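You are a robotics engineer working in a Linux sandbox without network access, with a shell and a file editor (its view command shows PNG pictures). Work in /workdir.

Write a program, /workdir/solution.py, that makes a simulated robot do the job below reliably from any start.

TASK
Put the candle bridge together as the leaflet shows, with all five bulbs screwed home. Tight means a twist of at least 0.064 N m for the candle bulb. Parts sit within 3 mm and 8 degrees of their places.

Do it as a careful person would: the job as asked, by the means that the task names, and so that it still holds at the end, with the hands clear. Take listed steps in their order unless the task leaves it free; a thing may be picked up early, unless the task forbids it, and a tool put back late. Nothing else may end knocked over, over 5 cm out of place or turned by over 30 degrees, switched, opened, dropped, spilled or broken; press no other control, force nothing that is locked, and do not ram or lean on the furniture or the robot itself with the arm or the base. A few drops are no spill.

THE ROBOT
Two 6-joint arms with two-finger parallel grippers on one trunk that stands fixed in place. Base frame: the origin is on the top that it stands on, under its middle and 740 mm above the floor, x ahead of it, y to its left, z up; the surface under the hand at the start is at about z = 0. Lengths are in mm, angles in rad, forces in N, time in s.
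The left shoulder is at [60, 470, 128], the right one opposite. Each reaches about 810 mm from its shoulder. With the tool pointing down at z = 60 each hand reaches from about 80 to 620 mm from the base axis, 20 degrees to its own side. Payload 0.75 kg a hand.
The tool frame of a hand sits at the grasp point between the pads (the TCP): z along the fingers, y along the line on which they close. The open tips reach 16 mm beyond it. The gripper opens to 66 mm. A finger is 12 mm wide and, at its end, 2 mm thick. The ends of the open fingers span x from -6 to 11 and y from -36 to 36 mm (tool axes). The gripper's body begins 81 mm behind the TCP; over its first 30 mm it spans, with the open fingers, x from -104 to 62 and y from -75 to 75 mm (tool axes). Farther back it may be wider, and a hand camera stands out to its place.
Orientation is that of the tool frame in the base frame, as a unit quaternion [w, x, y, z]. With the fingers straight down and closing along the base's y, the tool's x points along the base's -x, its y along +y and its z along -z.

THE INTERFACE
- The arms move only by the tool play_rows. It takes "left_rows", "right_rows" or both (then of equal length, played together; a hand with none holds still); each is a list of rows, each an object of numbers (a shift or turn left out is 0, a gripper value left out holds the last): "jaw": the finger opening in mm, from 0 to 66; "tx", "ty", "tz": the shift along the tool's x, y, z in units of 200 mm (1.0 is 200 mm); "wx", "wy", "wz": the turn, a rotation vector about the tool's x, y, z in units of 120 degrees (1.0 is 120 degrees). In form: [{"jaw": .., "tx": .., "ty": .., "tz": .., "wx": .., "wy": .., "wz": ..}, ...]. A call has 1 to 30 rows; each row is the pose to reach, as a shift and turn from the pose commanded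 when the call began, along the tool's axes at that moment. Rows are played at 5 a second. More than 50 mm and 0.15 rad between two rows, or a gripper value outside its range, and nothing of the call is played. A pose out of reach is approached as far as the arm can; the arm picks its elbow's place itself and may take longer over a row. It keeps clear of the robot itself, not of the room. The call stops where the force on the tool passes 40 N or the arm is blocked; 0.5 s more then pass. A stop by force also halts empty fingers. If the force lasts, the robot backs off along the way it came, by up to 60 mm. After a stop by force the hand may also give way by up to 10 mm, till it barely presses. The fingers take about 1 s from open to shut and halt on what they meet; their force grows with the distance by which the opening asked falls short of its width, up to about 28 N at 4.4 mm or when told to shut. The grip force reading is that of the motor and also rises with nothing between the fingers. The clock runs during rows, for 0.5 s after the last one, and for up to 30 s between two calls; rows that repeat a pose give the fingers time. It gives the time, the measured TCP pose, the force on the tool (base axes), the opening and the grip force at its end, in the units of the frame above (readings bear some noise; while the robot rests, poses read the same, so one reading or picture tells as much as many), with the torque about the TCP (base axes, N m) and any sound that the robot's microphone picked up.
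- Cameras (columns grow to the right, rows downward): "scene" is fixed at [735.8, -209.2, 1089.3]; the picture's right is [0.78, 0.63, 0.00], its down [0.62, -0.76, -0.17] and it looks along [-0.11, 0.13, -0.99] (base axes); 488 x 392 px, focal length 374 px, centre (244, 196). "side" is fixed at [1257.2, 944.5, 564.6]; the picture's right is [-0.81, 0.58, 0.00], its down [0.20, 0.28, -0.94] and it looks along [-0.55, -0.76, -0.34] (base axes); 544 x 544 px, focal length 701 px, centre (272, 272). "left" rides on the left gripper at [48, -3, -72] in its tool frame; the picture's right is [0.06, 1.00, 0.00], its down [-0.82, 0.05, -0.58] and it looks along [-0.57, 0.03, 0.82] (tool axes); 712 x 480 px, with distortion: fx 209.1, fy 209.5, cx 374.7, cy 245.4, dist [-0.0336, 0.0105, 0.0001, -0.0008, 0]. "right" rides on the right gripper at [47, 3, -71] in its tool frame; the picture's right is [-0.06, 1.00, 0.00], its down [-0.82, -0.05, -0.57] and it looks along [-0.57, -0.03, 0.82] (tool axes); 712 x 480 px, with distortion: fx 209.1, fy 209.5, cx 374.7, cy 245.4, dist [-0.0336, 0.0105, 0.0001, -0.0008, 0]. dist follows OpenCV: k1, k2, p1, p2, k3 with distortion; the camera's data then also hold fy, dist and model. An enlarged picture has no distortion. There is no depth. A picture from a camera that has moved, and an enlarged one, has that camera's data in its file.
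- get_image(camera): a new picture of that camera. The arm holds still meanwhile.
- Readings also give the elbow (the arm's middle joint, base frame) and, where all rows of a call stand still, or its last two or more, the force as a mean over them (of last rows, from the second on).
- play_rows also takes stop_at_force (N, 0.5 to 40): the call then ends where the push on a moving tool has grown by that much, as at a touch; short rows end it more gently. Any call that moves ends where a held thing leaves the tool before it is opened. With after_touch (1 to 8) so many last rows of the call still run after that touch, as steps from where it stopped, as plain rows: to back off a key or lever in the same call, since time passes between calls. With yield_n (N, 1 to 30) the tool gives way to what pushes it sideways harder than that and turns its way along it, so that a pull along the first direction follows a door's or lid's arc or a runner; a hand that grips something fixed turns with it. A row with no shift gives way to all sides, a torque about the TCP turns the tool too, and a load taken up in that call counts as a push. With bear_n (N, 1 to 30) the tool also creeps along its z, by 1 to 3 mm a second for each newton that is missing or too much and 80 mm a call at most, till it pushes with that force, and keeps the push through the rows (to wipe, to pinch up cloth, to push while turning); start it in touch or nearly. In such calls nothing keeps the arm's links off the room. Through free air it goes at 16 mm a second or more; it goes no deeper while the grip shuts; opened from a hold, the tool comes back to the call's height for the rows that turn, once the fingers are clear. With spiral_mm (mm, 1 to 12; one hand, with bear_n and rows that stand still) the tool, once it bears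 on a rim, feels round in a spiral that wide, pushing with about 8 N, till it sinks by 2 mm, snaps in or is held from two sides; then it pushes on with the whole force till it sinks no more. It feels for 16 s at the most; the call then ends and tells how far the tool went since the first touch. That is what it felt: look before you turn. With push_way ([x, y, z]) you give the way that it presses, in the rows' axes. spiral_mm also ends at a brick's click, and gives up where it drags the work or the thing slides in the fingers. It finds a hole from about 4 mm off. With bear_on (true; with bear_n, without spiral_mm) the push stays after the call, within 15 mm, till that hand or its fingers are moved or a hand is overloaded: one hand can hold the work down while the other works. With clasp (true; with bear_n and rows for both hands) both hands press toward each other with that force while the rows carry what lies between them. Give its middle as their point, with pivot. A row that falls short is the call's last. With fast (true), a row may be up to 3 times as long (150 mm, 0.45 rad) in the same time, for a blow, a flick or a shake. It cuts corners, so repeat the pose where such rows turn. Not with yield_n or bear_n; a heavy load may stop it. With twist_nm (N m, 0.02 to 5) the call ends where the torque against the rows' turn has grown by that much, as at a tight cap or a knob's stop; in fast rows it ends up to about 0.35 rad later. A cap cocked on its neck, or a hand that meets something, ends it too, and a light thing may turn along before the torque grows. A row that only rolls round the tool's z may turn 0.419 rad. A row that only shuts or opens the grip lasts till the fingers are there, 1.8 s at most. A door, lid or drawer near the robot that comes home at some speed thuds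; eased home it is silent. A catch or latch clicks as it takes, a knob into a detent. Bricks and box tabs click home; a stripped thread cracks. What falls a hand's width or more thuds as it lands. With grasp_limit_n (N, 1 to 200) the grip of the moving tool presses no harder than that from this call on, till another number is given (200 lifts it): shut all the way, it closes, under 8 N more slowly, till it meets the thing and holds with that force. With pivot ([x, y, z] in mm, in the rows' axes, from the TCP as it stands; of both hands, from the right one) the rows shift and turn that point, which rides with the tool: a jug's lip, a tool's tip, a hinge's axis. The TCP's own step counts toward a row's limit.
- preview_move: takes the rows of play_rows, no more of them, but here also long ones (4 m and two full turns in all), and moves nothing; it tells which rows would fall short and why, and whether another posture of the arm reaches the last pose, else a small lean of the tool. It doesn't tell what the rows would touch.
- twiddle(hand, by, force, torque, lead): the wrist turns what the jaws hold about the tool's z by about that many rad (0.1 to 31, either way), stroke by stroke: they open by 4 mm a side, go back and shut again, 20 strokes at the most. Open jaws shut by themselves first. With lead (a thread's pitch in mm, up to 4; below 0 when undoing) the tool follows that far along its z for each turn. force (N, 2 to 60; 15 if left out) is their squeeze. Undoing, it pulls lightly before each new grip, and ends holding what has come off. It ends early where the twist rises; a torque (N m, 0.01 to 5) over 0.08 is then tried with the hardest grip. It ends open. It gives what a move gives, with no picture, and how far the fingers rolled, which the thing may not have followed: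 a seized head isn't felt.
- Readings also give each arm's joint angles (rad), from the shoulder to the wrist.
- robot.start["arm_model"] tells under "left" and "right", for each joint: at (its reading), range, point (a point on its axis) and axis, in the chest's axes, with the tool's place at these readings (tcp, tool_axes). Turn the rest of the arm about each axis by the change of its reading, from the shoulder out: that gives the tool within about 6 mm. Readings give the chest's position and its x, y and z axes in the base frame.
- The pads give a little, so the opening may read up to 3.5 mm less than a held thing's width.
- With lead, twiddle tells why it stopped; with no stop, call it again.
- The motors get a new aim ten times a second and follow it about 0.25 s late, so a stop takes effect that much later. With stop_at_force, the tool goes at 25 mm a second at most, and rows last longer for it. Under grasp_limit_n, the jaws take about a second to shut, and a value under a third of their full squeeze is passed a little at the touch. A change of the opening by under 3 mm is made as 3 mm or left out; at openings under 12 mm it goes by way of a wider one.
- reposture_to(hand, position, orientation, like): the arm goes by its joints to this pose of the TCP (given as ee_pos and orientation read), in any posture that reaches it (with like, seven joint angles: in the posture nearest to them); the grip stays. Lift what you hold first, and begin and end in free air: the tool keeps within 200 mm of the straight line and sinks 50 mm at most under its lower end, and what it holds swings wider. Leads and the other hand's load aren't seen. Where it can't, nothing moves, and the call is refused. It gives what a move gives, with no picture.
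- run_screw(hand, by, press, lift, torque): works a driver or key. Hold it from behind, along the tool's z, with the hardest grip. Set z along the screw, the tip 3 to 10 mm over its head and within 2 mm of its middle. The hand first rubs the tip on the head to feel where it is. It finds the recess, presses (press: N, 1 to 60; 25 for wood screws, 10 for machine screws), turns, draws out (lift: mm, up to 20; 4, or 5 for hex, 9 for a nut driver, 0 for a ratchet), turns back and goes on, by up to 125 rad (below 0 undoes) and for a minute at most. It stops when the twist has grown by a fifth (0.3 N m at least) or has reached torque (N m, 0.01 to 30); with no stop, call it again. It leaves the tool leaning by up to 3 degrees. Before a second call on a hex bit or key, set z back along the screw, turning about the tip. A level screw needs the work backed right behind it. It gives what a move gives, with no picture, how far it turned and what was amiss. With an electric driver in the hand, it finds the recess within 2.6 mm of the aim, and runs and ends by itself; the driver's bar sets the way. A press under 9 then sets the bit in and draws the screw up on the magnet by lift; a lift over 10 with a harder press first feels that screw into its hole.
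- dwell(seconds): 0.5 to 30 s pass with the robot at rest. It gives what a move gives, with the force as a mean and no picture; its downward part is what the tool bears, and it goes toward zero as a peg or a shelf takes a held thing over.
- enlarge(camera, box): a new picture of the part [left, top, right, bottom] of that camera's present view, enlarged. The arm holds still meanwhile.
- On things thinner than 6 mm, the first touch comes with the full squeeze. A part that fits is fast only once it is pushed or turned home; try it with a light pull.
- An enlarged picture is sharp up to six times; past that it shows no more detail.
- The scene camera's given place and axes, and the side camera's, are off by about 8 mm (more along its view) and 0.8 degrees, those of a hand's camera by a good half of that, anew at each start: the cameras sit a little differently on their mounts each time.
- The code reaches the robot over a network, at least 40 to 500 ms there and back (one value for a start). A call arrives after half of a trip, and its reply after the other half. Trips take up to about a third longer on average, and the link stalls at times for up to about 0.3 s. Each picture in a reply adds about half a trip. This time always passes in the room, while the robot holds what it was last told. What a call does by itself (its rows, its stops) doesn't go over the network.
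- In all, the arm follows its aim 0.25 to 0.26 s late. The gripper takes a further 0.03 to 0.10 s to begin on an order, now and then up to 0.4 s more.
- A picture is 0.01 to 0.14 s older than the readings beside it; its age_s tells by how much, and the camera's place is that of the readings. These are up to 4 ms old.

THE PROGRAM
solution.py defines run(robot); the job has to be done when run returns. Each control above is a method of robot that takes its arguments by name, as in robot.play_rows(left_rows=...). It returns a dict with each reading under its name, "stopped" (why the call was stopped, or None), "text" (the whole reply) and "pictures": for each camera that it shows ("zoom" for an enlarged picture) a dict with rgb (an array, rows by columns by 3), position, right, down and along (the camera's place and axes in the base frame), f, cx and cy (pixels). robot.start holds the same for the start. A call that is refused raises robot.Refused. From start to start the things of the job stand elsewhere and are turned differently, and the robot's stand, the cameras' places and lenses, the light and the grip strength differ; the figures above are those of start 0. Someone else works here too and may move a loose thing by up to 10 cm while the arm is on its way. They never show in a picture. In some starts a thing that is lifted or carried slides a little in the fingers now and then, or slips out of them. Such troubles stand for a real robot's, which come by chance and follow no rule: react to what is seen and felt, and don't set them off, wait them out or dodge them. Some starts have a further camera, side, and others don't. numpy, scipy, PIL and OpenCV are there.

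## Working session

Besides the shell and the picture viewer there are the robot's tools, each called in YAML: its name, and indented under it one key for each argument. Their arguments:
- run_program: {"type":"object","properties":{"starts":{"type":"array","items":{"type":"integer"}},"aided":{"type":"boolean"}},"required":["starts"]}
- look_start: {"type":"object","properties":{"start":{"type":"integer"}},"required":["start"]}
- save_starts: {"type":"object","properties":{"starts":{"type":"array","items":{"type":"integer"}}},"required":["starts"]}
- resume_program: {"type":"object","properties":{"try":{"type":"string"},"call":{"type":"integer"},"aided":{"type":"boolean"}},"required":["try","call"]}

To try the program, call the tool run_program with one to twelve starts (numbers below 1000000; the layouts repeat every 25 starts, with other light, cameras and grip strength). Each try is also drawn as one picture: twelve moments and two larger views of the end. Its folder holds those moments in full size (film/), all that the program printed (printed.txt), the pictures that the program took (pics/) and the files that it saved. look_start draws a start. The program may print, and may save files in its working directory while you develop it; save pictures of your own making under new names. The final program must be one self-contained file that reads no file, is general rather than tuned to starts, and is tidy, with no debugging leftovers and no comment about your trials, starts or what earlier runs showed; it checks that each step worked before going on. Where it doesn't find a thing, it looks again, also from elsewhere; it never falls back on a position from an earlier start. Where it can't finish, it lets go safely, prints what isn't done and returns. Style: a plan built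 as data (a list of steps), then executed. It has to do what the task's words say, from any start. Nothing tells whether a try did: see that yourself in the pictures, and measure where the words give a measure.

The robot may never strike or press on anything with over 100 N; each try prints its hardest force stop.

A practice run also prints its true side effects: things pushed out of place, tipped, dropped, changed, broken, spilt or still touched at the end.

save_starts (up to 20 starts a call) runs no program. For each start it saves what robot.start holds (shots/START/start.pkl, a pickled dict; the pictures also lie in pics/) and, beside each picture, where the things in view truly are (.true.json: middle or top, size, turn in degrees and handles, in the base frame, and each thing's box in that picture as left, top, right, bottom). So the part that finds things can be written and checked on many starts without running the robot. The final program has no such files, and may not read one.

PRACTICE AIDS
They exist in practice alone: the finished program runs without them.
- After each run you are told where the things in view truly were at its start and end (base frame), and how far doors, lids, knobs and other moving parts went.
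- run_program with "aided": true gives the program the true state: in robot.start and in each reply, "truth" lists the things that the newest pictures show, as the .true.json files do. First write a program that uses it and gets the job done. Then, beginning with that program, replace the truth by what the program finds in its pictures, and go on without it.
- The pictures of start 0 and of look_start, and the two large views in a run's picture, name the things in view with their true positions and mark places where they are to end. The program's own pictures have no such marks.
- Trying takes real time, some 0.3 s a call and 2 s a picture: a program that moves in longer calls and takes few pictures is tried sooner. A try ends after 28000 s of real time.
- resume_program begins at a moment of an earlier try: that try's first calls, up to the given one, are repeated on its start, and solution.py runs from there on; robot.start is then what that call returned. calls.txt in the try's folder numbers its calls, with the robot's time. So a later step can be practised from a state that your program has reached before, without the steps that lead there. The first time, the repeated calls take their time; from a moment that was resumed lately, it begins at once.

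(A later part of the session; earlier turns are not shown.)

run_program:
  starts: [403,412,413,414,415,416,417,418,419,421,423,435]

```text
start 403: the program ran to its end; ended at 2101 s after 1214 calls; force stops 0; side effects: none; picture: runs/047_start403/film.png
truly, at the start (base frame, mm): candle bridge middle [429.0, 9.0, 79.0], turned 95.0 degrees; drip cup middle [676.0, -430.0, 12.0], turned 79.0 degrees; candle sleeve middle [628.0, -262.0, 42.0], turned 139.0 degrees; drip cup middle [579.0, -300.0, 18.0], turned 90.0 degrees; candle sleeve middle [571.0, -358.0, 42.0], turned -76.0 degrees; drip cup middle [515.0, -300.0, 18.0], turned 90.0 degrees; candle sleeve middle [408.0, -386.0, 42.0], turned 134.0 degrees; drip cup middle [441.0, -321.0, 18.0], turned -113.0 degrees; candle sleeve middle [520.0, -219.0, 10.0], turned 1.0 degrees; drip cup middle [311.0, -287.0, 6.0], turned 76.0 degrees; candle sleeve middle [315.0, -349.0, 30.0], turned -179.0 degrees; wooden tree middle [596.0, 215.0, 24.0], turned -16.0 degrees; wooden tree middle [538.0, 218.0, 24.0], turned 137.0 degrees; wooden tree middle [483.0, 290.0, 32.0], turned 90.0 degrees; wooden tree middle [419.0, 290.0, 32.0], turned 90.0 degrees; candle bulb middle [685.0, 311.0, 28.0], turned 103.0 degrees
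truly, at the end (base frame, mm): candle bridge middle [427.0, 8.0, 79.0], turned 95.0 degrees; drip cup middle [392.0, 171.0, 51.0], turned 138.0 degrees; candle sleeve middle [393.0, 171.0, 78.0], turned 166.0 degrees; drip cup middle [399.0, 89.0, 75.0], turned -175.0 degrees; candle sleeve middle [399.0, 88.0, 102.0], turned -135.0 degrees; drip cup middle [407.0, 7.0, 99.0], turned 126.0 degrees; candle sleeve middle [406.0, 6.0, 126.0], turned 141.0 degrees; drip cup middle [414.0, -76.0, 75.0], turned -91.0 degrees; candle sleeve middle [421.0, -158.0, 78.0], turned -139.0 degrees; drip cup middle [421.0, -158.0, 51.0], turned 21.0 degrees; candle sleeve middle [414.0, -76.0, 102.0], turned -165.0 degrees; wooden tree middle [461.0, -31.0, 33.0], turned -39.0 degrees; wooden tree middle [453.0, 52.0, 33.0], turned 17.0 degrees; wooden tree middle [468.0, -114.0, 33.0], turned 127.0 degrees; wooden tree middle [446.0, 135.0, 33.0], turned 122.0 degrees; candle bulb middle [392.0, 170.0, 127.0], turned 60.0 degrees
1214 END cpu111 seated [4, 5, 5, 5] checked 19 tight 5

start 412: the program ran to its end; ended at 2333 s after 1516 calls; force stops 0; side effects: none; picture: runs/047_start412/film.png
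truly, at the start (base frame, mm): candle bridge middle [460.0, 0.0, 79.0], turned 90.0 degrees; drip cup middle [682.0, -274.0, 14.0], turned 159.0 degrees; candle sleeve middle [643.0, -375.0, 42.0], turned 90.0 degrees; drip cup middle [592.0, -285.0, 18.0], turned -174.0 degrees; candle sleeve middle [579.0, -375.0, 42.0], turned 90.0 degrees; drip cup middle [428.0, -250.0, 15.0], turned -2.0 degrees; candle sleeve middle [530.0, -394.0, 42.0], turned 75.0 degrees; drip cup middle [436.0, -333.0, 18.0], turned -44.0 degrees; candle sleeve middle [538.0, -236.0, 30.0], turned -178.0 degrees; drip cup middle [309.0, -334.0, 6.0], turned 6.0 degrees; candle sleeve middle [351.0, -239.0, 30.0], turned 50.0 degrees; wooden tree middle [582.0, 201.0, 9.0], turned -160.0 degrees; wooden tree middle [553.0, 217.0, 24.0], turned 76.0 degrees; wooden tree middle [483.0, 290.0, 32.0], turned 90.0 degrees; wooden tree middle [419.0, 290.0, 32.0], turned 90.0 degrees; candle bulb middle [710.0, 229.0, 9.0], turned -126.0 degrees
truly, at the end (base frame, mm): candle bridge middle [460.0, -4.0, 79.0], turned 90.0 degrees; drip cup middle [440.0, -169.0, 51.0], turned 63.0 degrees; candle sleeve middle [439.0, 79.0, 102.0], turned 144.0 degrees; drip cup middle [440.0, 162.0, 51.0], turned -85.0 degrees; candle sleeve middle [440.0, -169.0, 78.0], turned 95.0 degrees; drip cup middle [440.0, 79.0, 75.0], turned -10.0 degrees; candle sleeve middle [440.0, 162.0, 78.0], turned 89.0 degrees; drip cup middle [439.0, -4.0, 99.0], turned -48.0 degrees; candle sleeve middle [439.0, -4.0, 126.0], turned 132.0 degrees; drip cup middle [439.0, -86.0, 75.0], turned 15.0 degrees; candle sleeve middle [439.0, -86.0, 102.0], turned 37.0 degrees; wooden tree middle [490.0, 121.0, 33.0],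 turned 105.0 degrees; wooden tree middle [490.0, -46.0, 33.0], turned 105.0 degrees; wooden tree middle [491.0, 38.0, 33.0], turned 105.0 degrees; wooden tree middle [490.0, -128.0, 33.0], turned -111.0 degrees; candle bulb middle [440.0, 79.0, 151.0], turned -153.0 degrees
1516 END cpu138 seated [4, 5, 5, 5] checked 19 tight 5

start 413: the program ran to its end; ended at 2409 s after 1579 calls; force stops 0; side effects: none; picture: runs/047_start413/film.png
truly, at the start (base frame, mm): candle bridge middle [460.0, 0.0, 79.0], turned 90.0 degrees; drip cup middle [639.0, -414.0, 18.0], turned -101.0 degrees; candle sleeve middle [463.0, -414.0, 42.0], turned 60.0 degrees; drip cup middle [590.0, -306.0, 18.0], turned 89.0 degrees; candle sleeve middle [588.0, -381.0, 42.0], turned 89.0 degrees; drip cup middle [473.0, -280.0, 18.0], turned 51.0 degrees; candle sleeve middle [535.0, -336.0, 42.0], turned 21.0 degrees; drip cup middle [447.0, -350.0, 18.0], turned 98.0 degrees; candle sleeve middle [542.0, -234.0, 30.0], turned 179.0 degrees; drip cup middle [229.0, -279.0, 6.0], turned 115.0 degrees; candle sleeve middle [313.0, -236.0, 30.0], turned -67.0 degrees; wooden tree middle [482.0, 296.0, 32.0], turned -75.0 degrees; wooden tree middle [496.0, 239.0, 14.0], turned 172.0 degrees; wooden tree middle [571.0, 220.0, 9.0], turned 105.0 degrees; wooden tree middle [442.0, 245.0, 24.0], turned -114.0 degrees; candle bulb middle [541.0, 458.0, 9.0], turned 0.0 degrees
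truly, at the end (base frame, mm): candle bridge middle [460.0, -3.0, 79.0], turned 90.0 degrees; drip cup middle [441.0, 80.0, 75.0], turned -116.0 degrees; candle sleeve middle [442.0, 162.0, 78.0], turned -11.0 degrees; drip cup middle [440.0, -85.0, 75.0], turned 119.0 degrees; candle sleeve middle [441.0, 80.0, 102.0], turned 42.0 degrees; drip cup middle [442.0, 162.0, 51.0], turned 107.0 degrees; candle sleeve middle [440.0, -85.0, 102.0], turned 48.0 degrees; drip cup middle [441.0, -3.0, 99.0], turned 169.0 degrees; candle sleeve middle [441.0, -3.0, 126.0], turned -174.0 degrees; drip cup middle [440.0, -167.0, 51.0], turned 103.0 degrees; candle sleeve middle [440.0, -168.0, 78.0], turned -70.0 degrees; wooden tree middle [491.0, -45.0, 33.0], turned -39.0 degrees; wooden tree middle [491.0, -128.0, 33.0], turned -64.0 degrees; wooden tree middle [492.0, 122.0, 33.0], turned -7.0 degrees; wooden tree middle [491.0, 39.0, 33.0], turned -152.0 degrees; candle bulb middle [439.0, -168.0, 127.0], turned 140.0 degrees
614 SEARCH cup
1418 ! put a bulb in place 5: the bridge is not where it was
1424 ! put a bulb in place 5: the bridge is not where it was
1460 ! put a bulb in place 5: the bridge is not where it was
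1579 END cpu151 seated [4, 5, 5, 5] checked 19 tight 5

start 414: the program ran to its end; ended at 2512 s after 1378 calls; force stops 0; side effects: none; picture: runs/047_start414/film.png
truly, at the start (base frame, mm): candle bridge middle [460.0, 0.0, 79.0], turned 90.0 degrees; drip cup middle [643.0, -300.0, 18.0], turned 90.0 degrees; candle sleeve middle [657.0, -351.0, 42.0], turned 150.0 degrees; drip cup middle [579.0, -300.0, 18.0], turned 90.0 degrees; candle sleeve middle [579.0, -375.0, 42.0], turned 90.0 degrees; drip cup middle [564.0, -241.0, 12.0], turned 17.0 degrees; candle sleeve middle [456.0, -320.0, 42.0], turned -113.0 degrees; drip cup middle [450.0, -251.0, 16.0], turned 8.0 degrees; candle sleeve middle [462.0, -361.0, 42.0], turned 76.0 degrees; drip cup middle [342.0, -242.0, 6.0], turned 4.0 degrees; candle sleeve middle [309.0, -317.0, 30.0], turned -157.0 degrees; wooden tree middle [611.0, 290.0, 32.0], turned 90.0 degrees; wooden tree middle [467.0, 234.0, 16.0], turned -8.0 degrees; wooden tree middle [545.0, 160.0, 9.0], turned -28.0 degrees; wooden tree middle [419.0, 290.0, 32.0], turned 90.0 degrees; candle bulb middle [624.0, 242.0, 28.0], turned 176.0 degrees
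truly, at the end (base frame, mm): candle bridge middle [463.0, 1.0, 79.0], turned 91.0 degrees; drip cup middle [446.0, -164.0, 51.0], turned 151.0 degrees; candle sleeve middle [442.0, 83.0, 102.0], turned 166.0 degrees; drip cup middle [441.0, 166.0, 51.0], turned 141.0 degrees; candle sleeve middle [441.0, 166.0, 78.0], turned 80.0 degrees; drip cup middle [442.0, 83.0, 75.0], turned -2.0 degrees; candle sleeve middle [444.0, -82.0, 102.0], turned -87.0 degrees; drip cup middle [443.0, 0.0, 99.0], turned -8.0 degrees; candle sleeve middle [443.0, 0.0, 126.0], turned 83.0 degrees; drip cup middle [444.0, -81.0, 75.0], turned -43.0 degrees; candle sleeve middle [445.0, -164.0, 78.0], turned -147.0 degrees; wooden tree middle [494.0, -40.0, 33.0], turned 132.0 degrees; wooden tree middle [495.0, -123.0, 33.0], turned 111.0 degrees; wooden tree middle [492.0, 127.0, 33.0], turned 179.0 degrees; wooden tree middle [493.0, 44.0, 33.0], turned 144.0 degrees; candle bulb middle [442.0, 83.0, 151.0], turned -144.0 degrees
50 ! put a tree in place 2: a tree is not where it was
1378 END cpu124 seated [4, 5, 5, 5] checked 19 tight 5

start 415: the program ran to its end; ended at 2172 s after 1442 calls; force stops 0; side effects: none; picture: runs/047_start415/film.png
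truly, at the start (base frame, mm): candle bridge middle [441.0, 0.0, 79.0], turned 89.0 degrees; drip cup middle [441.0, -401.0, 18.0], turned -88.0 degrees; candle sleeve middle [670.0, -375.0, 42.0], turned 167.0 degrees; drip cup middle [579.0, -247.0, 13.0], turned -151.0 degrees; candle sleeve middle [589.0, -355.0, 42.0], turned -110.0 degrees; drip cup middle [517.0, -303.0, 18.0], turned 90.0 degrees; candle sleeve middle [379.0, -394.0, 42.0], turned 106.0 degrees; drip cup middle [417.0, -305.0, 18.0], turned -159.0 degrees; candle sleeve middle [463.0, -234.0, 28.0], turned 29.0 degrees; drip cup middle [324.0, -302.0, 6.0], turned 117.0 degrees; candle sleeve middle [353.0, -232.0, 30.0], turned 90.0 degrees; wooden tree middle [537.0, 226.0, 24.0], turned 147.0 degrees; wooden tree middle [547.0, 290.0, 32.0], turned 90.0 degrees; wooden tree middle [483.0, 290.0, 32.0], turned 90.0 degrees; wooden tree middle [419.0, 290.0, 32.0], turned 90.0 degrees; candle bulb middle [535.0, 407.0, 28.0], turned -120.0 degrees
truly, at the end (base frame, mm): candle bridge middle [441.0, 0.0, 79.0], turned 90.0 degrees; drip cup middle [422.0, 165.0, 51.0], turned -165.0 degrees; candle sleeve middle [422.0, 165.0, 78.0], turned -86.0 degrees; drip cup middle [422.0, 82.0, 75.0], turned 156.0 degrees; candle sleeve middle [421.0, 82.0, 102.0], turned 11.0 degrees; drip cup middle [421.0, 0.0, 99.0], turned 124.0 degrees; candle sleeve middle [421.0, 0.0, 126.0], turned 179.0 degrees; drip cup middle [421.0, -165.0, 51.0], turned -143.0 degrees; candle sleeve middle [421.0, -165.0, 78.0], turned 125.0 degrees; drip cup middle [421.0, -83.0, 75.0], turned 134.0 degrees; candle sleeve middle [421.0, -83.0, 102.0], turned 110.0 degrees; wooden tree middle [472.0, -43.0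, 33.0], turned 165.0 degrees; wooden tree middle [473.0, 42.0, 33.0], turned 75.0 degrees; wooden tree middle [471.0, -125.0, 33.0], turned 171.0 degrees; wooden tree middle [472.0, 125.0, 33.0], turned 28.0 degrees; candle bulb middle [421.0, -83.0, 151.0], turned -75.0 degrees
1442 END cpu133 seated [4, 5, 5, 5] checked 19 tight 5

start 416: the program ran to its end; ended at 2466 s after 1490 calls; force stops 0; side effects: none; picture: runs/047_start416/film.png
truly, at the start (base frame, mm): candle bridge middle [483.0, -6.0, 79.0], turned 96.0 degrees; drip cup middle [681.0, -314.0, 15.0], turned 163.0 degrees; candle sleeve middle [665.0, -391.0, 42.0], turned 125.0 degrees; drip cup middle [579.0, -300.0, 18.0], turned 90.0 degrees; candle sleeve middle [579.0, -375.0, 42.0], turned 90.0 degrees; drip cup middle [478.0, -363.0, 18.0], turned -5.0 degrees; candle sleeve middle [538.0, -379.0, 42.0], turned -166.0 degrees; drip cup middle [451.0, -300.0, 18.0], turned 90.0 degrees; candle sleeve middle [429.0, -388.0, 42.0], turned 60.0 degrees; drip cup middle [322.0, -289.0, 6.0], turned 132.0 degrees; candle sleeve middle [397.0, -317.0, 42.0], turned 79.0 degrees; wooden tree middle [586.0, 231.0, 24.0], turned 135.0 degrees; wooden tree middle [547.0, 290.0, 32.0], turned 90.0 degrees; wooden tree middle [483.0, 290.0, 32.0], turned 90.0 degrees; wooden tree middle [419.0, 290.0, 32.0], turned 90.0 degrees; candle bulb middle [685.0, 322.0, 28.0], turned 5.0 degrees
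truly, at the end (base frame, mm): candle bridge middle [484.0, -5.0, 79.0], turned 96.0 degrees; drip cup middle [482.0, -171.0, 51.0], turned -42.0 degrees; candle sleeve middle [445.0, 156.0, 78.0], turned 118.0 degrees; drip cup middle [454.0, 74.0, 75.0], turned -164.0 degrees; candle sleeve middle [464.0, -7.0, 126.0], turned 112.0 degrees; drip cup middle [473.0, -89.0, 75.0], turned 18.0 degrees; candle sleeve middle [455.0, 74.0, 102.0], turned -174.0 degrees; drip cup middle [446.0, 157.0, 51.0], turned 148.0 degrees; candle sleeve middle [473.0, -89.0, 102.0], turned 89.0 degrees; drip cup middle [464.0, -8.0, 99.0], turned -176.0 degrees; candle sleeve middle [482.0, -171.0, 78.0], turned 89.0 degrees; wooden tree middle [519.0, -43.0, 33.0], turned -158.0 degrees; wooden tree middle [528.0, -126.0, 33.0], turned 110.0 degrees; wooden tree middle [500.0, 122.0, 33.0], turned 112.0 degrees; wooden tree middle [509.0, 40.0, 33.0], turned -95.0 degrees; candle bulb middle [464.0, -8.0, 175.0], turned -44.0 degrees
1318 ! put a bulb in place 5: the fingers do not get round a bulb
1345 ! put a bulb in place 5: the fingers do not get round a bulb
1490 END cpu138 seated [4, 5, 5, 5] checked 19 tight 5

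start 417: the program ran to its end; ended at 2524 s after 1391 calls; force stops 0; side effects: none; picture: runs/047_start417/film.png
truly, at the start (base frame, mm): candle bridge middle [456.0, 15.0, 79.0], turned 95.0 degrees; drip cup middle [684.0, -357.0, 15.0], turned -70.0 degrees; candle sleeve middle [624.0, -357.0, 42.0], turned -48.0 degrees; drip cup middle [586.0, -298.0, 18.0], turned 87.0 degrees; candle sleeve middle [583.0, -373.0, 42.0], turned 87.0 degrees; drip cup middle [524.0, -251.0, 18.0], turned 119.0 degrees; candle sleeve middle [472.0, -387.0, 42.0], turned 42.0 degrees; drip cup middle [433.0, -263.0, 18.0], turned -20.0 degrees; candle sleeve middle [430.0, -364.0, 42.0], turned 126.0 degrees; drip cup middle [226.0, -305.0, 6.0], turned -133.0 degrees; candle sleeve middle [290.0, -237.0, 30.0], turned -53.0 degrees; wooden tree middle [611.0, 290.0, 32.0], turned 90.0 degrees; wooden tree middle [553.0, 225.0, 24.0], turned 169.0 degrees; wooden tree middle [591.0, 232.0, 9.0], turned -18.0 degrees; wooden tree middle [419.0, 290.0, 32.0], turned 90.0 degrees; candle bulb middle [549.0, 455.0, 9.0], turned -156.0 degrees
truly, at the end (base frame, mm): candle bridge middle [454.0, 17.0, 79.0], turned 95.0 degrees; drip cup middle [448.0, -149.0, 51.0], turned 77.0 degrees; candle sleeve middle [420.0, 180.0, 78.0], turned -47.0 degrees; drip cup middle [434.0, 16.0, 99.0], turned -176.0 degrees; candle sleeve middle [434.0, 15.0, 126.0], turned 110.0 degrees; drip cup middle [420.0, 180.0, 51.0], turned 165.0 degrees; candle sleeve middle [427.0, 97.0, 102.0], turned -1.0 degrees; drip cup middle [428.0, 97.0, 75.0], turned -120.0 degrees; candle sleeve middle [441.0, -67.0, 102.0], turned 158.0 degrees; drip cup middle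 [441.0, -67.0, 75.0], turned -136.0 degrees; candle sleeve middle [447.0, -149.0, 78.0], turned -83.0 degrees; wooden tree middle [488.0, -22.0, 33.0], turned -40.0 degrees; wooden tree middle [482.0, 61.0, 33.0], turned 141.0 degrees; wooden tree middle [475.0, 144.0, 33.0], turned 20.0 degrees; wooden tree middle [495.0, -105.0, 33.0], turned 80.0 degrees; candle bulb middle [428.0, 98.0, 151.0], turned 14.0 degrees
1175 ! put a bulb in place 4: a bulb is not where it was
1391 END cpu132 seated [4, 5, 5, 5] checked 19 tight 5

start 418: the program ran to its end; ended at 2878 s after 1552 calls; force stops 0; side effects: none; picture: runs/047_start418/film.png
truly, at the start (base frame, mm): candle bridge middle [456.0, -8.0, 79.0], turned 94.0 degrees; drip cup middle [628.0, -420.0, 15.0], turned -13.0 degrees; candle sleeve middle [581.0, -460.0, 10.0], turned 178.0 degrees; drip cup middle [593.0, -328.0, 18.0], turned 177.0 degrees; candle sleeve middle [597.0, -213.0, 10.0], turned -174.0 degrees; drip cup middle [536.0, -312.0, 18.0], turned 115.0 degrees; candle sleeve middle [499.0, -394.0, 42.0], turned -19.0 degrees; drip cup middle [451.0, -300.0, 18.0], turned 90.0 degrees; candle sleeve middle [454.0, -345.0, 42.0], turned 64.0 degrees; drip cup middle [350.0, -355.0, 15.0], turned -23.0 degrees; candle sleeve middle [339.0, -303.0, 30.0], turned 45.0 degrees; wooden tree middle [602.0, 227.0, 24.0], turned -120.0 degrees; wooden tree middle [560.0, 213.0, 24.0], turned 106.0 degrees; wooden tree middle [427.0, 231.0, 13.0], turned -119.0 degrees; wooden tree middle [419.0, 290.0, 32.0], turned 90.0 degrees; candle bulb middle [641.0, 244.0, 28.0], turned -168.0 degrees
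truly, at the end (base frame, mm): candle bridge middle [454.0, -8.0, 79.0], turned 95.0 degrees; drip cup middle [421.0, 155.0, 51.0], turned 128.0 degrees; candle sleeve middle [421.0, 155.0, 78.0], turned -9.0 degrees; drip cup middle [435.0, -9.0, 99.0], turned -151.0 degrees; candle sleeve middle [448.0, -174.0, 78.0], turned 94.0 degrees; drip cup middle [441.0, -92.0, 75.0], turned 144.0 degrees; candle sleeve middle [428.0, 73.0, 102.0], turned 117.0 degrees; drip cup middle [448.0, -174.0, 51.0], turned 58.0 degrees; candle sleeve middle [435.0, -10.0, 126.0], turned 93.0 degrees; drip cup middle [428.0, 73.0, 75.0], turned -106.0 degrees; candle sleeve middle [441.0, -92.0, 102.0], turned 70.0 degrees; wooden tree middle [463.0, 91.0, 30.0], turned -144.0 degrees; wooden tree middle [488.0, -47.0, 33.0], turned -109.0 degrees; wooden tree middle [475.0, 120.0, 33.0], turned -131.0 degrees; wooden tree middle [495.0, -130.0, 33.0], turned 175.0 degrees; candle bulb middle [427.0, 73.0, 151.0], turned -133.0 degrees
1471 SHOVE tree [489.   77.2  30.5] [-0.4  0.9  0. ] left [-2.6 24.9  0. ]
1497 ! put a tree in place 3: no tree can be taken
1499 ! put a tree in place 3: no tree can be taken
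1501 ! put a tree in place 3: no tree can be taken
1504 ! put a tree in place 3: no tree can be taken
1506 ! put a tree in place 3: no tree can be taken
1508 ! put a tree in place 3: no tree can be taken
1511 ! put a tree in place 3: no tree can be taken
1514 ! put a tree in place 3: no tree can be taken
1516 ! put a tree in place 3: no tree can be taken
1523 ! put a tree in place 3: no tree can be taken
1525 ! put a tree in place 3: no tree can be taken
1528 ! put a tree in place 3: no tree can be taken
1530 ! put a tree in place 3: no tree can be taken
1532 ! put a tree in place 3: no tree can be taken
1535 ! put a tree in place 3: no tree can be taken
1537 ! put a tree in place 3: no tree can be taken
1540 ! put a tree in place 3: no tree can be taken
1542 ! put a tree in place 3: no tree can be taken
1544 ! put a tree in place 3: no tree can be taken
1547 ! put a tree in place 3: no tree can be taken
1549 ! put a tree in place 3: no tree can be taken
1552 ! put a tree in place 3: no tree can be taken
1552 <run_path>.Abort
1552 END cpu364 seated [3, 5, 5, 5] checked 17 tight 5

start 419: the program ran to its end; ended at 2888 s after 1505 calls; force stops 0; side effects: none; picture: runs/047_start419/film.png
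truly, at the start (base frame, mm): candle bridge middle [448.0, -6.0, 79.0], turned 91.0 degrees; drip cup middle [684.0, -310.0, 13.0], turned -66.0 degrees; candle sleeve middle [422.0, -465.0, 10.0], turned -176.0 degrees; drip cup middle [579.0, -300.0, 18.0], turned 90.0 degrees; candle sleeve middle [579.0, -375.0, 42.0], turned 90.0 degrees; drip cup middle [495.0, -268.0, 18.0], turned -102.0 degrees; candle sleeve middle [492.0, -357.0, 42.0], turned -83.0 degrees; drip cup middle [441.0, -260.0, 18.0], turned -4.0 degrees; candle sleeve middle [473.0, -320.0, 42.0], turned 97.0 degrees; drip cup middle [337.0, -233.0, 6.0], turned 63.0 degrees; candle sleeve middle [339.0, -291.0, 30.0], turned 29.0 degrees; wooden tree middle [611.0, 209.0, 24.0], turned -4.0 degrees; wooden tree middle [545.0, 314.0, 32.0], turned 85.0 degrees; wooden tree middle [555.0, 207.0, 24.0], turned -127.0 degrees; wooden tree middle [417.0, 325.0, 32.0], turned 85.0 degrees; candle bulb middle [647.0, 375.0, 38.0], turned 85.0 degrees
truly, at the end (base frame, mm): candle bridge middle [449.0, -7.0, 79.0], turned 91.0 degrees; drip cup middle [432.0, -173.0, 51.0], turned -67.0 degrees; candle sleeve middle [432.0, -172.0, 78.0], turned 116.0 degrees; drip cup middle [427.0, 75.0, 75.0], turned -134.0 degrees; candle sleeve middle [426.0, 157.0, 78.0], turned 170.0 degrees; drip cup middle [429.0, -7.0, 99.0], turned 25.0 degrees; candle sleeve middle [430.0, -7.0, 126.0], turned -13.0 degrees; drip cup middle [426.0, 157.0, 51.0], turned 87.0 degrees; candle sleeve middle [427.0, 75.0, 102.0], turned -127.0 degrees; drip cup middle [430.0, -90.0, 75.0], turned 7.0 degrees; candle sleeve middle [431.0, -90.0, 102.0], turned 42.0 degrees; wooden tree middle [481.0, -49.0, 33.0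], turned 46.0 degrees; wooden tree middle [483.0, -132.0, 33.0], turned 46.0 degrees; wooden tree middle [479.0, 36.0, 33.0], turned 141.0 degrees; wooden tree middle [478.0, 118.0, 33.0], turned 129.0 degrees; candle bulb middle [431.0, -90.0, 151.0], turned -11.0 degrees
1348 SHOVE tree [491.2  -5.5  29.9] [ 0. -1. -0.] left [ 16.7 -18.6   0. ]
1505 END cpu147 seated [4, 5, 5, 5] checked 19 tight 5

start 421: the program ran to its end; ended at 2556 s after 1343 calls; force stops 0; side effects: none; picture: runs/047_start421/film.png
truly, at the start (base frame, mm): candle bridge middle [457.0, -2.0, 79.0], turned 90.0 degrees; drip cup middle [673.0, -265.0, 18.0], turned -162.0 degrees; candle sleeve middle [638.0, -447.0, 10.0], turned -177.0 degrees; drip cup middle [589.0, -296.0, 18.0], turned 90.0 degrees; candle sleeve middle [588.0, -371.0, 42.0], turned 90.0 degrees; drip cup middle [515.0, -320.0, 18.0], turned 130.0 degrees; candle sleeve middle [554.0, -235.0, 30.0], turned 153.0 degrees; drip cup middle [438.0, -318.0, 18.0], turned -76.0 degrees; candle sleeve middle [476.0, -259.0, 42.0], turned -82.0 degrees; drip cup middle [372.0, -317.0, 18.0], turned 97.0 degrees; candle sleeve middle [335.0, -372.0, 30.0], turned -4.0 degrees; wooden tree middle [520.0, 217.0, 9.0], turned -163.0 degrees; wooden tree middle [422.0, 247.0, 24.0], turned 152.0 degrees; wooden tree middle [612.0, 208.0, 24.0], turned 72.0 degrees; wooden tree middle [432.0, 310.0, 32.0], turned 86.0 degrees; candle bulb middle [655.0, 458.0, 9.0], turned -166.0 degrees
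truly, at the end (base frame, mm): candle bridge middle [451.0, -5.0, 79.0], turned 91.0 degrees; drip cup middle [430.0, 77.0, 75.0], turned -127.0 degrees; candle sleeve middle [435.0, -171.0, 78.0], turned -93.0 degrees; drip cup middle [428.0, 159.0, 51.0], turned 162.0 degrees; candle sleeve middle [429.0, 77.0, 102.0], turned 59.0 degrees; drip cup middle [431.0, -6.0, 99.0], turned 162.0 degrees; candle sleeve middle [431.0, -5.0, 126.0], turned 168.0 degrees; drip cup middle [433.0, -88.0, 75.0], turned -53.0 degrees; candle sleeve middle [428.0, 159.0, 78.0], turned -157.0 degrees; drip cup middle [434.0, -170.0, 51.0], turned 111.0 degrees; candle sleeve middle [433.0, -88.0, 102.0], turned 21.0 degrees; wooden tree middle [479.0, 121.0, 33.0], turned -128.0 degrees; wooden tree middle [481.0, 37.0, 33.0], turned 132.0 degrees; wooden tree middle [483.0, -47.0, 33.0], turned 104.0 degrees; wooden tree middle [485.0, -130.0, 33.0], turned 43.0 degrees; candle bulb middle [428.0, 159.0, 127.0], turned -112.0 degrees
1343 END cpu132 seated [4, 5, 5, 5] checked 19 tight 5

start 423: the program ran to its end; ended at 2201 s after 1447 calls; force stops 1, the hardest at 40 N; side effects: none; picture: runs/047_start423/film.png
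truly, at the start (base frame, mm): candle bridge middle [453.0, -100.0, 79.0], turned 91.0 degrees; drip cup middle [647.0, -435.0, 18.0], turned 96.0 degrees; candle sleeve middle [582.0, -513.0, 42.0], turned 103.0 degrees; drip cup middle [567.0, -356.0, 18.0], turned 53.0 degrees; candle sleeve middle [579.0, -475.0, 42.0], turned 90.0 degrees; drip cup middle [528.0, -419.0, 18.0], turned 93.0 degrees; candle sleeve middle [464.0, -330.0, 28.0], turned -153.0 degrees; drip cup middle [451.0, -400.0, 18.0], turned 90.0 degrees; candle sleeve middle [497.0, -478.0, 42.0], turned -46.0 degrees; drip cup middle [288.0, -444.0, 6.0], turned 170.0 degrees; candle sleeve middle [305.0, -373.0, 30.0], turned -178.0 degrees; wooden tree middle [544.0, 118.0, 24.0], turned -103.0 degrees; wooden tree middle [560.0, 220.0, 32.0], turned 95.0 degrees; wooden tree middle [579.0, 142.0, 24.0], turned 86.0 degrees; wooden tree middle [510.0, 139.0, 9.0], turned -180.0 degrees; candle bulb middle [713.0, 264.0, 9.0], turned 90.0 degrees
truly, at the end (base frame, mm): candle bridge middle [447.0, -101.0, 79.0], turned 93.0 degrees; drip cup middle [417.0, 62.0, 51.0], turned -169.0 degrees; candle sleeve middle [417.0, 62.0, 78.0], turned 83.0 degrees; drip cup middle [422.0, -20.0, 75.0], turned 92.0 degrees; candle sleeve middle [422.0, -20.0, 102.0], turned 147.0 degrees; drip cup middle [436.0, -267.0, 51.0], turned 111.0 degrees; candle sleeve middle [437.0, -267.0, 78.0], turned -88.0 degrees; drip cup middle [427.0, -102.0, 99.0], turned 120.0 degrees; candle sleeve middle [427.0, -103.0, 126.0], turned 4.0 degrees; drip cup middle [432.0, -184.0, 75.0], turned -158.0 degrees; candle sleeve middle [431.0, -184.0, 102.0], turned -167.0 degrees; wooden tree middle [480.0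, -141.0, 33.0], turned -12.0 degrees; wooden tree middle [485.0, -224.0, 33.0], turned 152.0 degrees; wooden tree middle [475.0, -57.0, 33.0], turned 169.0 degrees; wooden tree middle [471.0, 26.0, 33.0], turned 139.0 degrees; candle bulb middle [417.0, 62.0, 127.0], turned 73.0 degrees
1349 ! put a bulb in place 5: the left arm was stopped: stopped in row 1 (left hand): the force on the tool passed its limit at 40 N (t
1447 END cpu138 seated [4, 5, 5, 5] checked 19 tight 5

start 435: the program ran to its end; ended at 2281 s after 1216 calls; force stops 0; side effects: none; picture: runs/047_start435/film.png
truly, at the start (base frame, mm): candle bridge middle [410.0, -50.0, 79.0], turned 90.0 degrees; drip cup middle [607.0, -375.0, 18.0], turned 60.0 degrees; candle sleeve middle [614.0, -440.0, 42.0], turned 50.0 degrees; drip cup middle [529.0, -350.0, 18.0], turned 90.0 degrees; candle sleeve middle [529.0, -425.0, 42.0], turned 90.0 degrees; drip cup middle [470.0, -323.0, 18.0], turned -45.0 degrees; candle sleeve middle [462.0, -398.0, 42.0], turned 169.0 degrees; drip cup middle [409.0, -374.0, 18.0], turned -67.0 degrees; candle sleeve middle [385.0, -279.0, 28.0], turned 154.0 degrees; drip cup middle [347.0, -370.0, 18.0], turned -104.0 degrees; candle sleeve middle [257.0, -380.0, 10.0], turned -99.0 degrees; wooden tree middle [552.0, 273.0, 32.0], turned 93.0 degrees; wooden tree middle [488.0, 270.0, 32.0], turned 93.0 degrees; wooden tree middle [497.0, 159.0, 24.0], turned -79.0 degrees; wooden tree middle [360.0, 263.0, 32.0], turned 93.0 degrees; candle bulb middle [613.0, 231.0, 28.0], turned 3.0 degrees
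truly, at the end (base frame, mm): candle bridge middle [404.0, -53.0, 79.0], turned 91.0 degrees; drip cup middle [387.0, -218.0, 51.0], turned 98.0 degrees; candle sleeve middle [382.0, 29.0, 102.0], turned 92.0 degrees; drip cup middle [384.0, -53.0, 99.0], turned 126.0 degrees; candle sleeve middle [384.0, -53.0, 126.0], turned 138.0 degrees; drip cup middle [383.0, 29.0, 75.0], turned -6.0 degrees; candle sleeve middle [385.0, -136.0, 102.0], turned -141.0 degrees; drip cup middle [381.0, 112.0, 51.0], turned -47.0 degrees; candle sleeve middle [381.0, 112.0, 78.0], turned 115.0 degrees; drip cup middle [385.0, -136.0, 75.0], turned -75.0 degrees; candle sleeve middle [387.0, -218.0, 78.0], turned 172.0 degrees; wooden tree middle [436.0, -177.0, 33.0], turned 137.0 degrees; wooden tree middle [435.0, -10.0, 33.0], turned -103.0 degrees; wooden tree middle [436.0, -94.0, 33.0], turned -11.0 degrees; wooden tree middle [433.0, 73.0, 33.0], turned -44.0 degrees; candle bulb middle [386.0, -218.0, 127.0], turned -5.0 degrees
1216 END cpu119 seated [4, 5, 5, 5] checked 19 tight 5
```

```bash
cd /workdir/dev; for r in 418 419; do echo == $r; grep -E "TAKE|INSERT|SCREW|INSPECT|SURVEY|REPLY|SHOVE|seats .*\(|depth_in|check_seats tree n([3-9][0-9]|[0-9]{3})" ../runs/047_start$r/log.txt | grep -v "twist\|torque" | awk '$1>700' | cut -c1-130 | head -75; done
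```

```text
== 418
 702 1033     check_seats tree n46 f0.69 l0.59 [-0.1  0.2  0.5] 0.5
 702 1033 TAKE right sleeve [ 614.2 -198.4   11. ] tilt90 h48/-65r-3 jaw35 > bridge[ -20 -165] 2.8 cpu85
 716 1053 INSERT sleeve bridge[ -20 -165] h48/-65 jaw35 q [0.3 0.7 1.2 1.  1.8 1.1]
 741 1086     check_seats tree n42 f0.75 l0.70 [-0.5  0.2  0.5] 1.0
 741 1086 TAKE left bulb [340.  363.6  28. ] tilt0 h17/12 jaw32 > bridge[-20  82] 5.4 cpu89
 756 1111 INSERT bulb bridge[-20  82] h18/12 jaw32 q [-0.8  0.5  1.1 -0.   1.3  0. ]
 778 1138     check_seats tree n39 f0.67 l0.48 [ 0.2 -1.3  0.6] 0.7
 778 1138 TAKE right bulb [449.   90.  157.8] tilt0 h17/45 jaw32 > bridge[ -20 -165] 2.4 cpu94
 794 1170   depth_in 4.2
 797 1174   depth_in -0.5
 800 1179   depth_in -26.3
 801 1179 INSERT bulb bridge[ -20 -165] h15/43 jaw32 q [ 0.5  0.1  1.9  0.7  0.6 -1.1]
 818 1202     check_seats tree n34 f0.75 l0.70 [-0.4  0.6  0.7] 0.1
 818 1202 SCREW bridge[ -20 -165]
 874 1343     check_seats tree n44 f0.71 l0.57 [-0.   0.3  0.7] 2.0
 874 1343 TAKE left bulb [479.6 246.5  23.7] tilt54 h23/55 jaw32 > bridge[-20 -82] 3.2 cpu103
 890 1374 INSERT bulb bridge[-20 -82] h23/55 jaw32 q [-0.9  0.6  1.2 -0.6  0.5  0.8]
 908 1397 SCREW bridge[-20 -82]
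 967 1548     check_seats tree n40 f0.56 l0.43 [-0.3  0.5  0.2] 2.3
 967 1548     check_seats tree n40 f0.58 l0.48 [-0.5  0.   0.2] 1.0
 967 1548 TAKE left bulb [471.6 375.8  37.7] tilt0 h23/35 jaw32 > bridge[-20   0] 2.7 cpu111
 983 1578 INSERT bulb bridge[-20   0] h25/36 jaw32 q [-0.9  0.5  1.2 -0.   0.9 -0. ]
 999 1599 SCREW bridge[-20   0]
1114 1821     check_seats tree n40 f0.71 l0.62 [-1.4 -0.8 -0.3] 4.6
1114 1821     check_seats tree n41 f0.76 l0.70 [-1.6  0.2  0.2] 3.3
1114 1821   seats False [('cup', 0, 1), ('sleeve', 0, 1), ('bulb', 0, 1)]
1114 1821 INSPECT cup
1118 1836     check_seats tree n34 f0.24 l0.24 [-0.8  0.3 -1.4] 0.9
1118 1836     check_seats tree n35 f0.68 l0.64 [-0.1 -0.2  0.2] 0.3
1118 1836     check_seats tree n41 f0.76 l0.72 [ 0.  -0.2  0.2] 0.6
1118 1836 TAKE left bulb [660.8 259.   28. ] tilt0 h23/45 jaw32 > bridge[-20  82] 3.4 cpu122
1132 1855 INSERT bulb bridge[-20  82] h21/41 jaw32 q [-0.8  0.2  1.7 -0.1  0.5  0. ]
1152 1880 SCREW bridge[-20  82]
1211 2023     check_seats tree n41 f0.16 l0.11 [ 0.7 -0.1  0.3] 0.3
1211 2023     check_seats tree n40 f0.69 l0.55 [ 0.1 -0.2  0. ] 0.3
1211 2023 TAKE left bulb [531.7 223.9   9.2] tilt90 h17/-78r4 jaw25 > bridge[-20 165] 4.1 cpu128
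1225 2043 INSERT bulb bridge[-20 165] h15/-79 jaw32 q [-0.3  0.8  1.2 -1.2  1.9 -1. ]
1243 2066   seats True [('sleeve', 165, 1)]
1243 2066 INSPECT sleeve
1245 2071     check_seats tree n33 f0.26 l0.23 [ 0.1 -0.7  1.6] 0.5
1245 2071 SCREW bridge[-20 165]
1299 2203     check_seats tree n45 f0.64 l0.47 [0.  0.2 0.8] 1.8
1315 2209 SURVEY {'bridge': ([472.0, 8.0], 4.2), 'rack': ([531.0, -320.0], -0.5), 'stand': ([535.0, 341.0], -0.3), 'leaflet': ([34
1315 2209 INSPECT tree
1317 2223     check_seats tree n37 f0.14 l0.12 [0.7 0.2 0.6] 0.1
1317 2223   seats False [('tree', -42, 1)]
1320 2237     check_seats tree n41 f0.25 l0.22 [ 0.5 -0.3  1.4] 0.2
1320 2237     check_seats tree n40 f0.24 l0.20 [-0.2  0.5 -1.4] 1.7
1320 2237   seats False [('tree', -42, 2), ('tree', 42, 1)]
1323 2250     check_seats tree n44 f0.15 l0.14 [ 0.6  0.1 -0. ] 0.8
1323 2250     check_seats tree n35 f0.32 l0.27 [ 1.9 -0.1 -1.9] 1.4
1323 2250     check_seats tree n45 f0.62 l0.33 [0.1 0.  0.8] 0.9
1323 2250   seats False [('tree', -42, 3), ('tree', 42, 1)]
1327 2265     check_seats tree n40 f0.14 l0.13 [-0.4  0.6 -0.9] 0.6
1327 2265     check_seats tree n46 f0.17 l0.16 [ 0.4 -0.1  0.1] 0.3
1327 2265     check_seats tree n44 f0.75 l0.65 [ 0.  -0.2 -0. ] 0.4
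1327 2265   seats False [('tree', -42, 3), ('tree', 42, 2), ('sleeve', 0, 1)]
1332 2282     check_seats tree n44 f0.14 l0.10 [1.  0.6 0.5] 1.2
1332 2282     check_seats tree n40 f0.22 l0.16 [-2.2 -0.1 -1.9] 1.5
1332 2282     check_seats tree n42 f0.74 l0.63 [ 0.1  0.  -0.1] 0.4
1332 2282   seats False [('tree', -42, 3), ('tree', 42, 3)]
1336 2296     check_seats tree n44 f0.14 l0.10 [ 0.7 -0.1 -0.1] 0.5
1336 2296     check_seats tree n40 f0.12 l0.10 [-0.1  1.  -1. ] 0.2
1336 2296     check_seats tree n50 f0.76 l0.68 [-0.1  0.3  1.1] 0.6
1336 2296   seats False [('tree', -42, 3), ('tree', 42, 3)]
1340 2312     check_seats tree n43 f0.12 l0.12 [0.5 0.5 0.2] 0.2
1340 2312     check_seats tree n46 f0.31 l0.27 [-0.3  0.1  0.4] 2.0
1340 2312     check_seats tree n42 f0.75 l0.72 [-0.3  0.1  0.3] 0.5
1340 2312   seats False [('tree', -42, 3), ('tree', 42, 3), ('sleeve', -82, 1)]
1344 2328     check_seats tree n47 f0.19 l0.17 [1.9 0.1 0. ] 0.7
1344 2328     check_seats tree n46 f0.20 l0.17 [-0.6 -0.8  0.5] 2.1
1344 2328   seats False [('tree', -42, 3), ('tree', 42, 3), ('sleeve', -82, 1)]
1360 2334 SURVEY {'bridge': ([472.0, 8.0], 4.2), 'rack': ([531.0, -320.0], -0.5), 'stand': ([535.0, 341.0], -0.3), 'leaflet': ([34
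1360 2334 TAKE right tree [551.6 -37.7   8.9] tilt90 h28/100r15 jaw31 > table[ 436 -490] 12.0 cpu149
1386 2385 TAKE right tree [ 460.  -490.     8.9] tilt90 h20/45 jaw31 > bridge[ 31 -42] 4.6 cpu151
== 419
 703 1202 INSERT sleeve bridge[-20 -82] h49/12 jaw35 q [0.8 0.5 1.2 0.  1.3 0. ]
 729 1238     check_seats tree n45 f0.71 l0.57 [-0.3 -0.6  0.3] 0.4
 729 1238 TAKE right sleeve [ 430.  -483.6   11. ] tilt90 h48/55 jaw35 > bridge[ -20 -165] 2.5 cpu75
 744 1263 INSERT sleeve bridge[ -20 -165] h49/55 jaw35 q [ 0.3  0.7  1.2  0.9  1.7 -2.1]
 772 1306     check_seats tree n32 f0.77 l0.54 [-0.2 -0.8  0.1] 0.8
 772 1306 TAKE left bulb [304.3 352.1  28. ] tilt0 h17/55 jaw32 > bridge[ -20 -165] 3.2 cpu79
 786 1335 INSERT bulb bridge[ -20 -165] h18/55 jaw32 q [-1.   0.9  0.7 -0.   0.6 -0. ]
 800 1364 SCREW bridge[ -20 -165]
 863 1531     check_seats tree n40 f0.67 l0.50 [-0.  -0.2  0.7] 1.6
 863 1531 TAKE left bulb [660.1 355.6  37.7] tilt0 h23/45 jaw32 > bridge[-20 -82] 2.8 cpu85
 878 1564 INSERT bulb bridge[-20 -82] h24/45 jaw32 q [-1.   0.6  1.  -0.   0.7 -0. ]
 897 1593 SCREW bridge[-20 -82]
 967 1762     check_seats tree n41 f0.68 l0.50 [-0.1 -0.3  0.2] 1.8
 967 1762     check_seats tree n38 f0.67 l0.57 [-0.4 -0.3  0.3] 0.6
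 967 1762 TAKE left bulb [597.2 363.4  37.7] tilt0 h23/35 jaw32 > bridge[-20   0] 2.6 cpu92
 983 1797 INSERT bulb bridge[-20   0] h24/34 jaw32 q [-0.9  0.5  1.2 -0.   0.9 -0. ]
 998 1821     check_seats tree n39 f0.73 l0.67 [-0.5 -0.2 -0.2] 0.3
 998 1821   seats True [('sleeve', 0, 1)]
 998 1821 INSPECT sleeve
1002 1836     check_seats tree n34 f0.64 l0.58 [-0.1 -0.2 -0.1] 0.4
1002 1836     check_seats tree n42 f0.72 l0.59 [-0.2 -0.4  0.3] 0.2
1002 1836     check_seats tree n31 f0.65 l0.66 [-0.1 -0.1 -0.3] 0.3
1002 1836 SCREW bridge[-20   0]
1116 2094 TAKE left bulb [533.5 368.   37.7] tilt0 h23/12 jaw32 > bridge[-20  82] 2.4 cpu103
1130 2118 INSERT bulb bridge[-20  82] h22/12 jaw32 q [-0.8  0.5  1.1 -0.   1.4  0. ]
1150 2147     check_seats tree n37 f0.67 l0.59 [-0.5 -0.8 -0.1] 0.4
1150 2147   seats True [('sleeve', 82, 1)]
1150 2147 INSPECT sleeve
1152 2151     check_seats tree n35 f0.68 l0.60 [-0.1 -0.  -0.2] 0.4
1152 2151 SCREW bridge[-20  82]
1211 2296     check_seats tree n41 f0.58 l0.50 [ 0.3 -0.7  0.6] 0.6
1211 2296     check_seats tree n35 f0.66 l0.46 [-0.2 -0.8 -0.5] 0.6
1211 2296 TAKE left bulb [463.4 238.9   9.2] tilt90 h17/-78 jaw32 > bridge[-20 165] 3.0 cpu110
1225 2318 INSERT bulb bridge[-20 165] h18/-78 jaw32 q [-0.3  0.8  1.2 -1.2  1.9 -1. ]
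1243 2348     check_seats tree n37 f0.67 l0.66 [ 0.3 -0.1 -0. ] 0.2
1243 2348   seats True [('sleeve', 165, 1)]
1243 2348 INSPECT sleeve
1245 2354     check_seats tree n32 f0.53 l0.47 [-0.8 -0.9  0.8] 1.4
1245 2354 SCREW bridge[-20 165]
1297 2500     check_seats tree n40 f0.66 l0.54 [-0.1 -0.4  0.5] 2.0
1311 2507 SURVEY {'bridge': ([460.0, -25.0], 0.8), 'rack': ([524.0, -353.0], -0.3), 'stand': ([529.0, 333.0], -5.6), 'leaflet': ([
1311 2507 INSPECT tree
1313 2523     check_seats tree n39 f0.29 l0.22 [1.8 0.7 1. ] 1.1
1313 2523     check_seats tree n40 f0.76 l0.74 [ 0.3  0.  -0. ] 0.1
1313 2523     check_seats tree n37 f0.66 l0.45 [-0.  -0.5  0.4] 0.5
1313 2523   seats False [('tree', 42, 1)]
1316 2532     check_seats tree n41 f0.46 l0.37 [ 1.5  2.6 -1.2] 1.0
1316 2532     check_seats tree n41 f0.15 l0.14 [ 0.1  0.1 -0.1] 0.4
1316 2532     check_seats tree n38 f0.74 l0.64 [ 0.2 -0.6 -0.4] 0.4
1316 2532   seats False [('tree', -42, 1), ('tree', 42, 2)]
1321 2550     check_seats tree n46 f0.40 l0.28 [1.  1.2 0.8] 2.5
1321 2550     check_seats tree n40 f0.28 l0.24 [-1.  -0.1 -1. ] 1.0
1321 2550     check_seats tree n42 f0.74 l0.65 [ 0.2 -0.   0.7] 0.3
1321 2550   seats False [('tree', -42, 2), ('tree', 42, 3)]
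1325 2566     check_seats tree n38 f0.54 l0.35 [ 2.5 -0.1 -1.6] 4.1
1325 2566     check_seats tree n44 f0.28 l0.25 [ 0.7 -1.3  0.6] 0.3
1325 2566     check_seats tree n47 f0.72 l0.55 [ 0.  -0.6  0.9] 0.7
1325 2566   seats False [('tree', -42, 2), ('tree', 42, 3)]
1328 2579     check_seats tree n34 f0.49 l0.43 [ 2.9  0.8 -1.5] 1.3
1328 2579     check_seats tree n38 f0.24 l0.20 [ 0.3 -0.3 -0.6] 1.2
1328 2579     check_seats tree n39 f0.69 l0.52 [0.4 0.5 0. ] 0.4
1328 2579   seats False [('tree', -42, 3), ('tree', 42, 3)]
1331 2592     check_seats tree n38 f0.35 l0.25 [ 3.1  1.1 -0.9] 2.0
1331 2592     check_seats tree n42 f0.20 l0.19 [ 0.6  0.7 -0.6] 0.3
1331 2592     check_seats tree n43 f0.61 l0.42 [ 0.3 -0.2  0.3] 1.4
1331 2592   seats False [('tree', -42, 3), ('tree', 42, 3), ('sleeve', 82, 1)]
1345 2600 SURVEY {'bridge': ([460.0, -25.0], 0.8), 'rack': ([524.0, -353.0], -0.3), 'stand': ([529.0, 333.0], -5.6), 'leaflet': ([
1348 2620 PRINT SHOVE tree [491.2  -5.5  29.9] [ 0. -1. -0.] left [ 16.7 -18.6   0. ]
1371 2680 TAKE left tree [497.4 -17.9  30.4] tilt90 h14/-110r-19 jaw24 > table[436 490] 13.0 cpu138
1398 2738 TAKE left tree [460.  490.    8.9] tilt90 h20/45 jaw31 > bridge[31 42] 4.1 cpu140
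1412 2762 INSERT tree bridge[31 42] h19/45 jaw31 q [-0.5  0.9  0.9 -0.9  1.3  1.6]
1489 2867     check_seats tree n36 f0.74 l0.69 [ 0.3 -0.2  0.9] 0.7
1489 2867     check_seats tree n94 f0.77 l0.59 [0.  1.  1.8] 0.1
1489 2867   seats True [('sleeve', 82, 1)]
1489 2867 INSPECT sleeve
```

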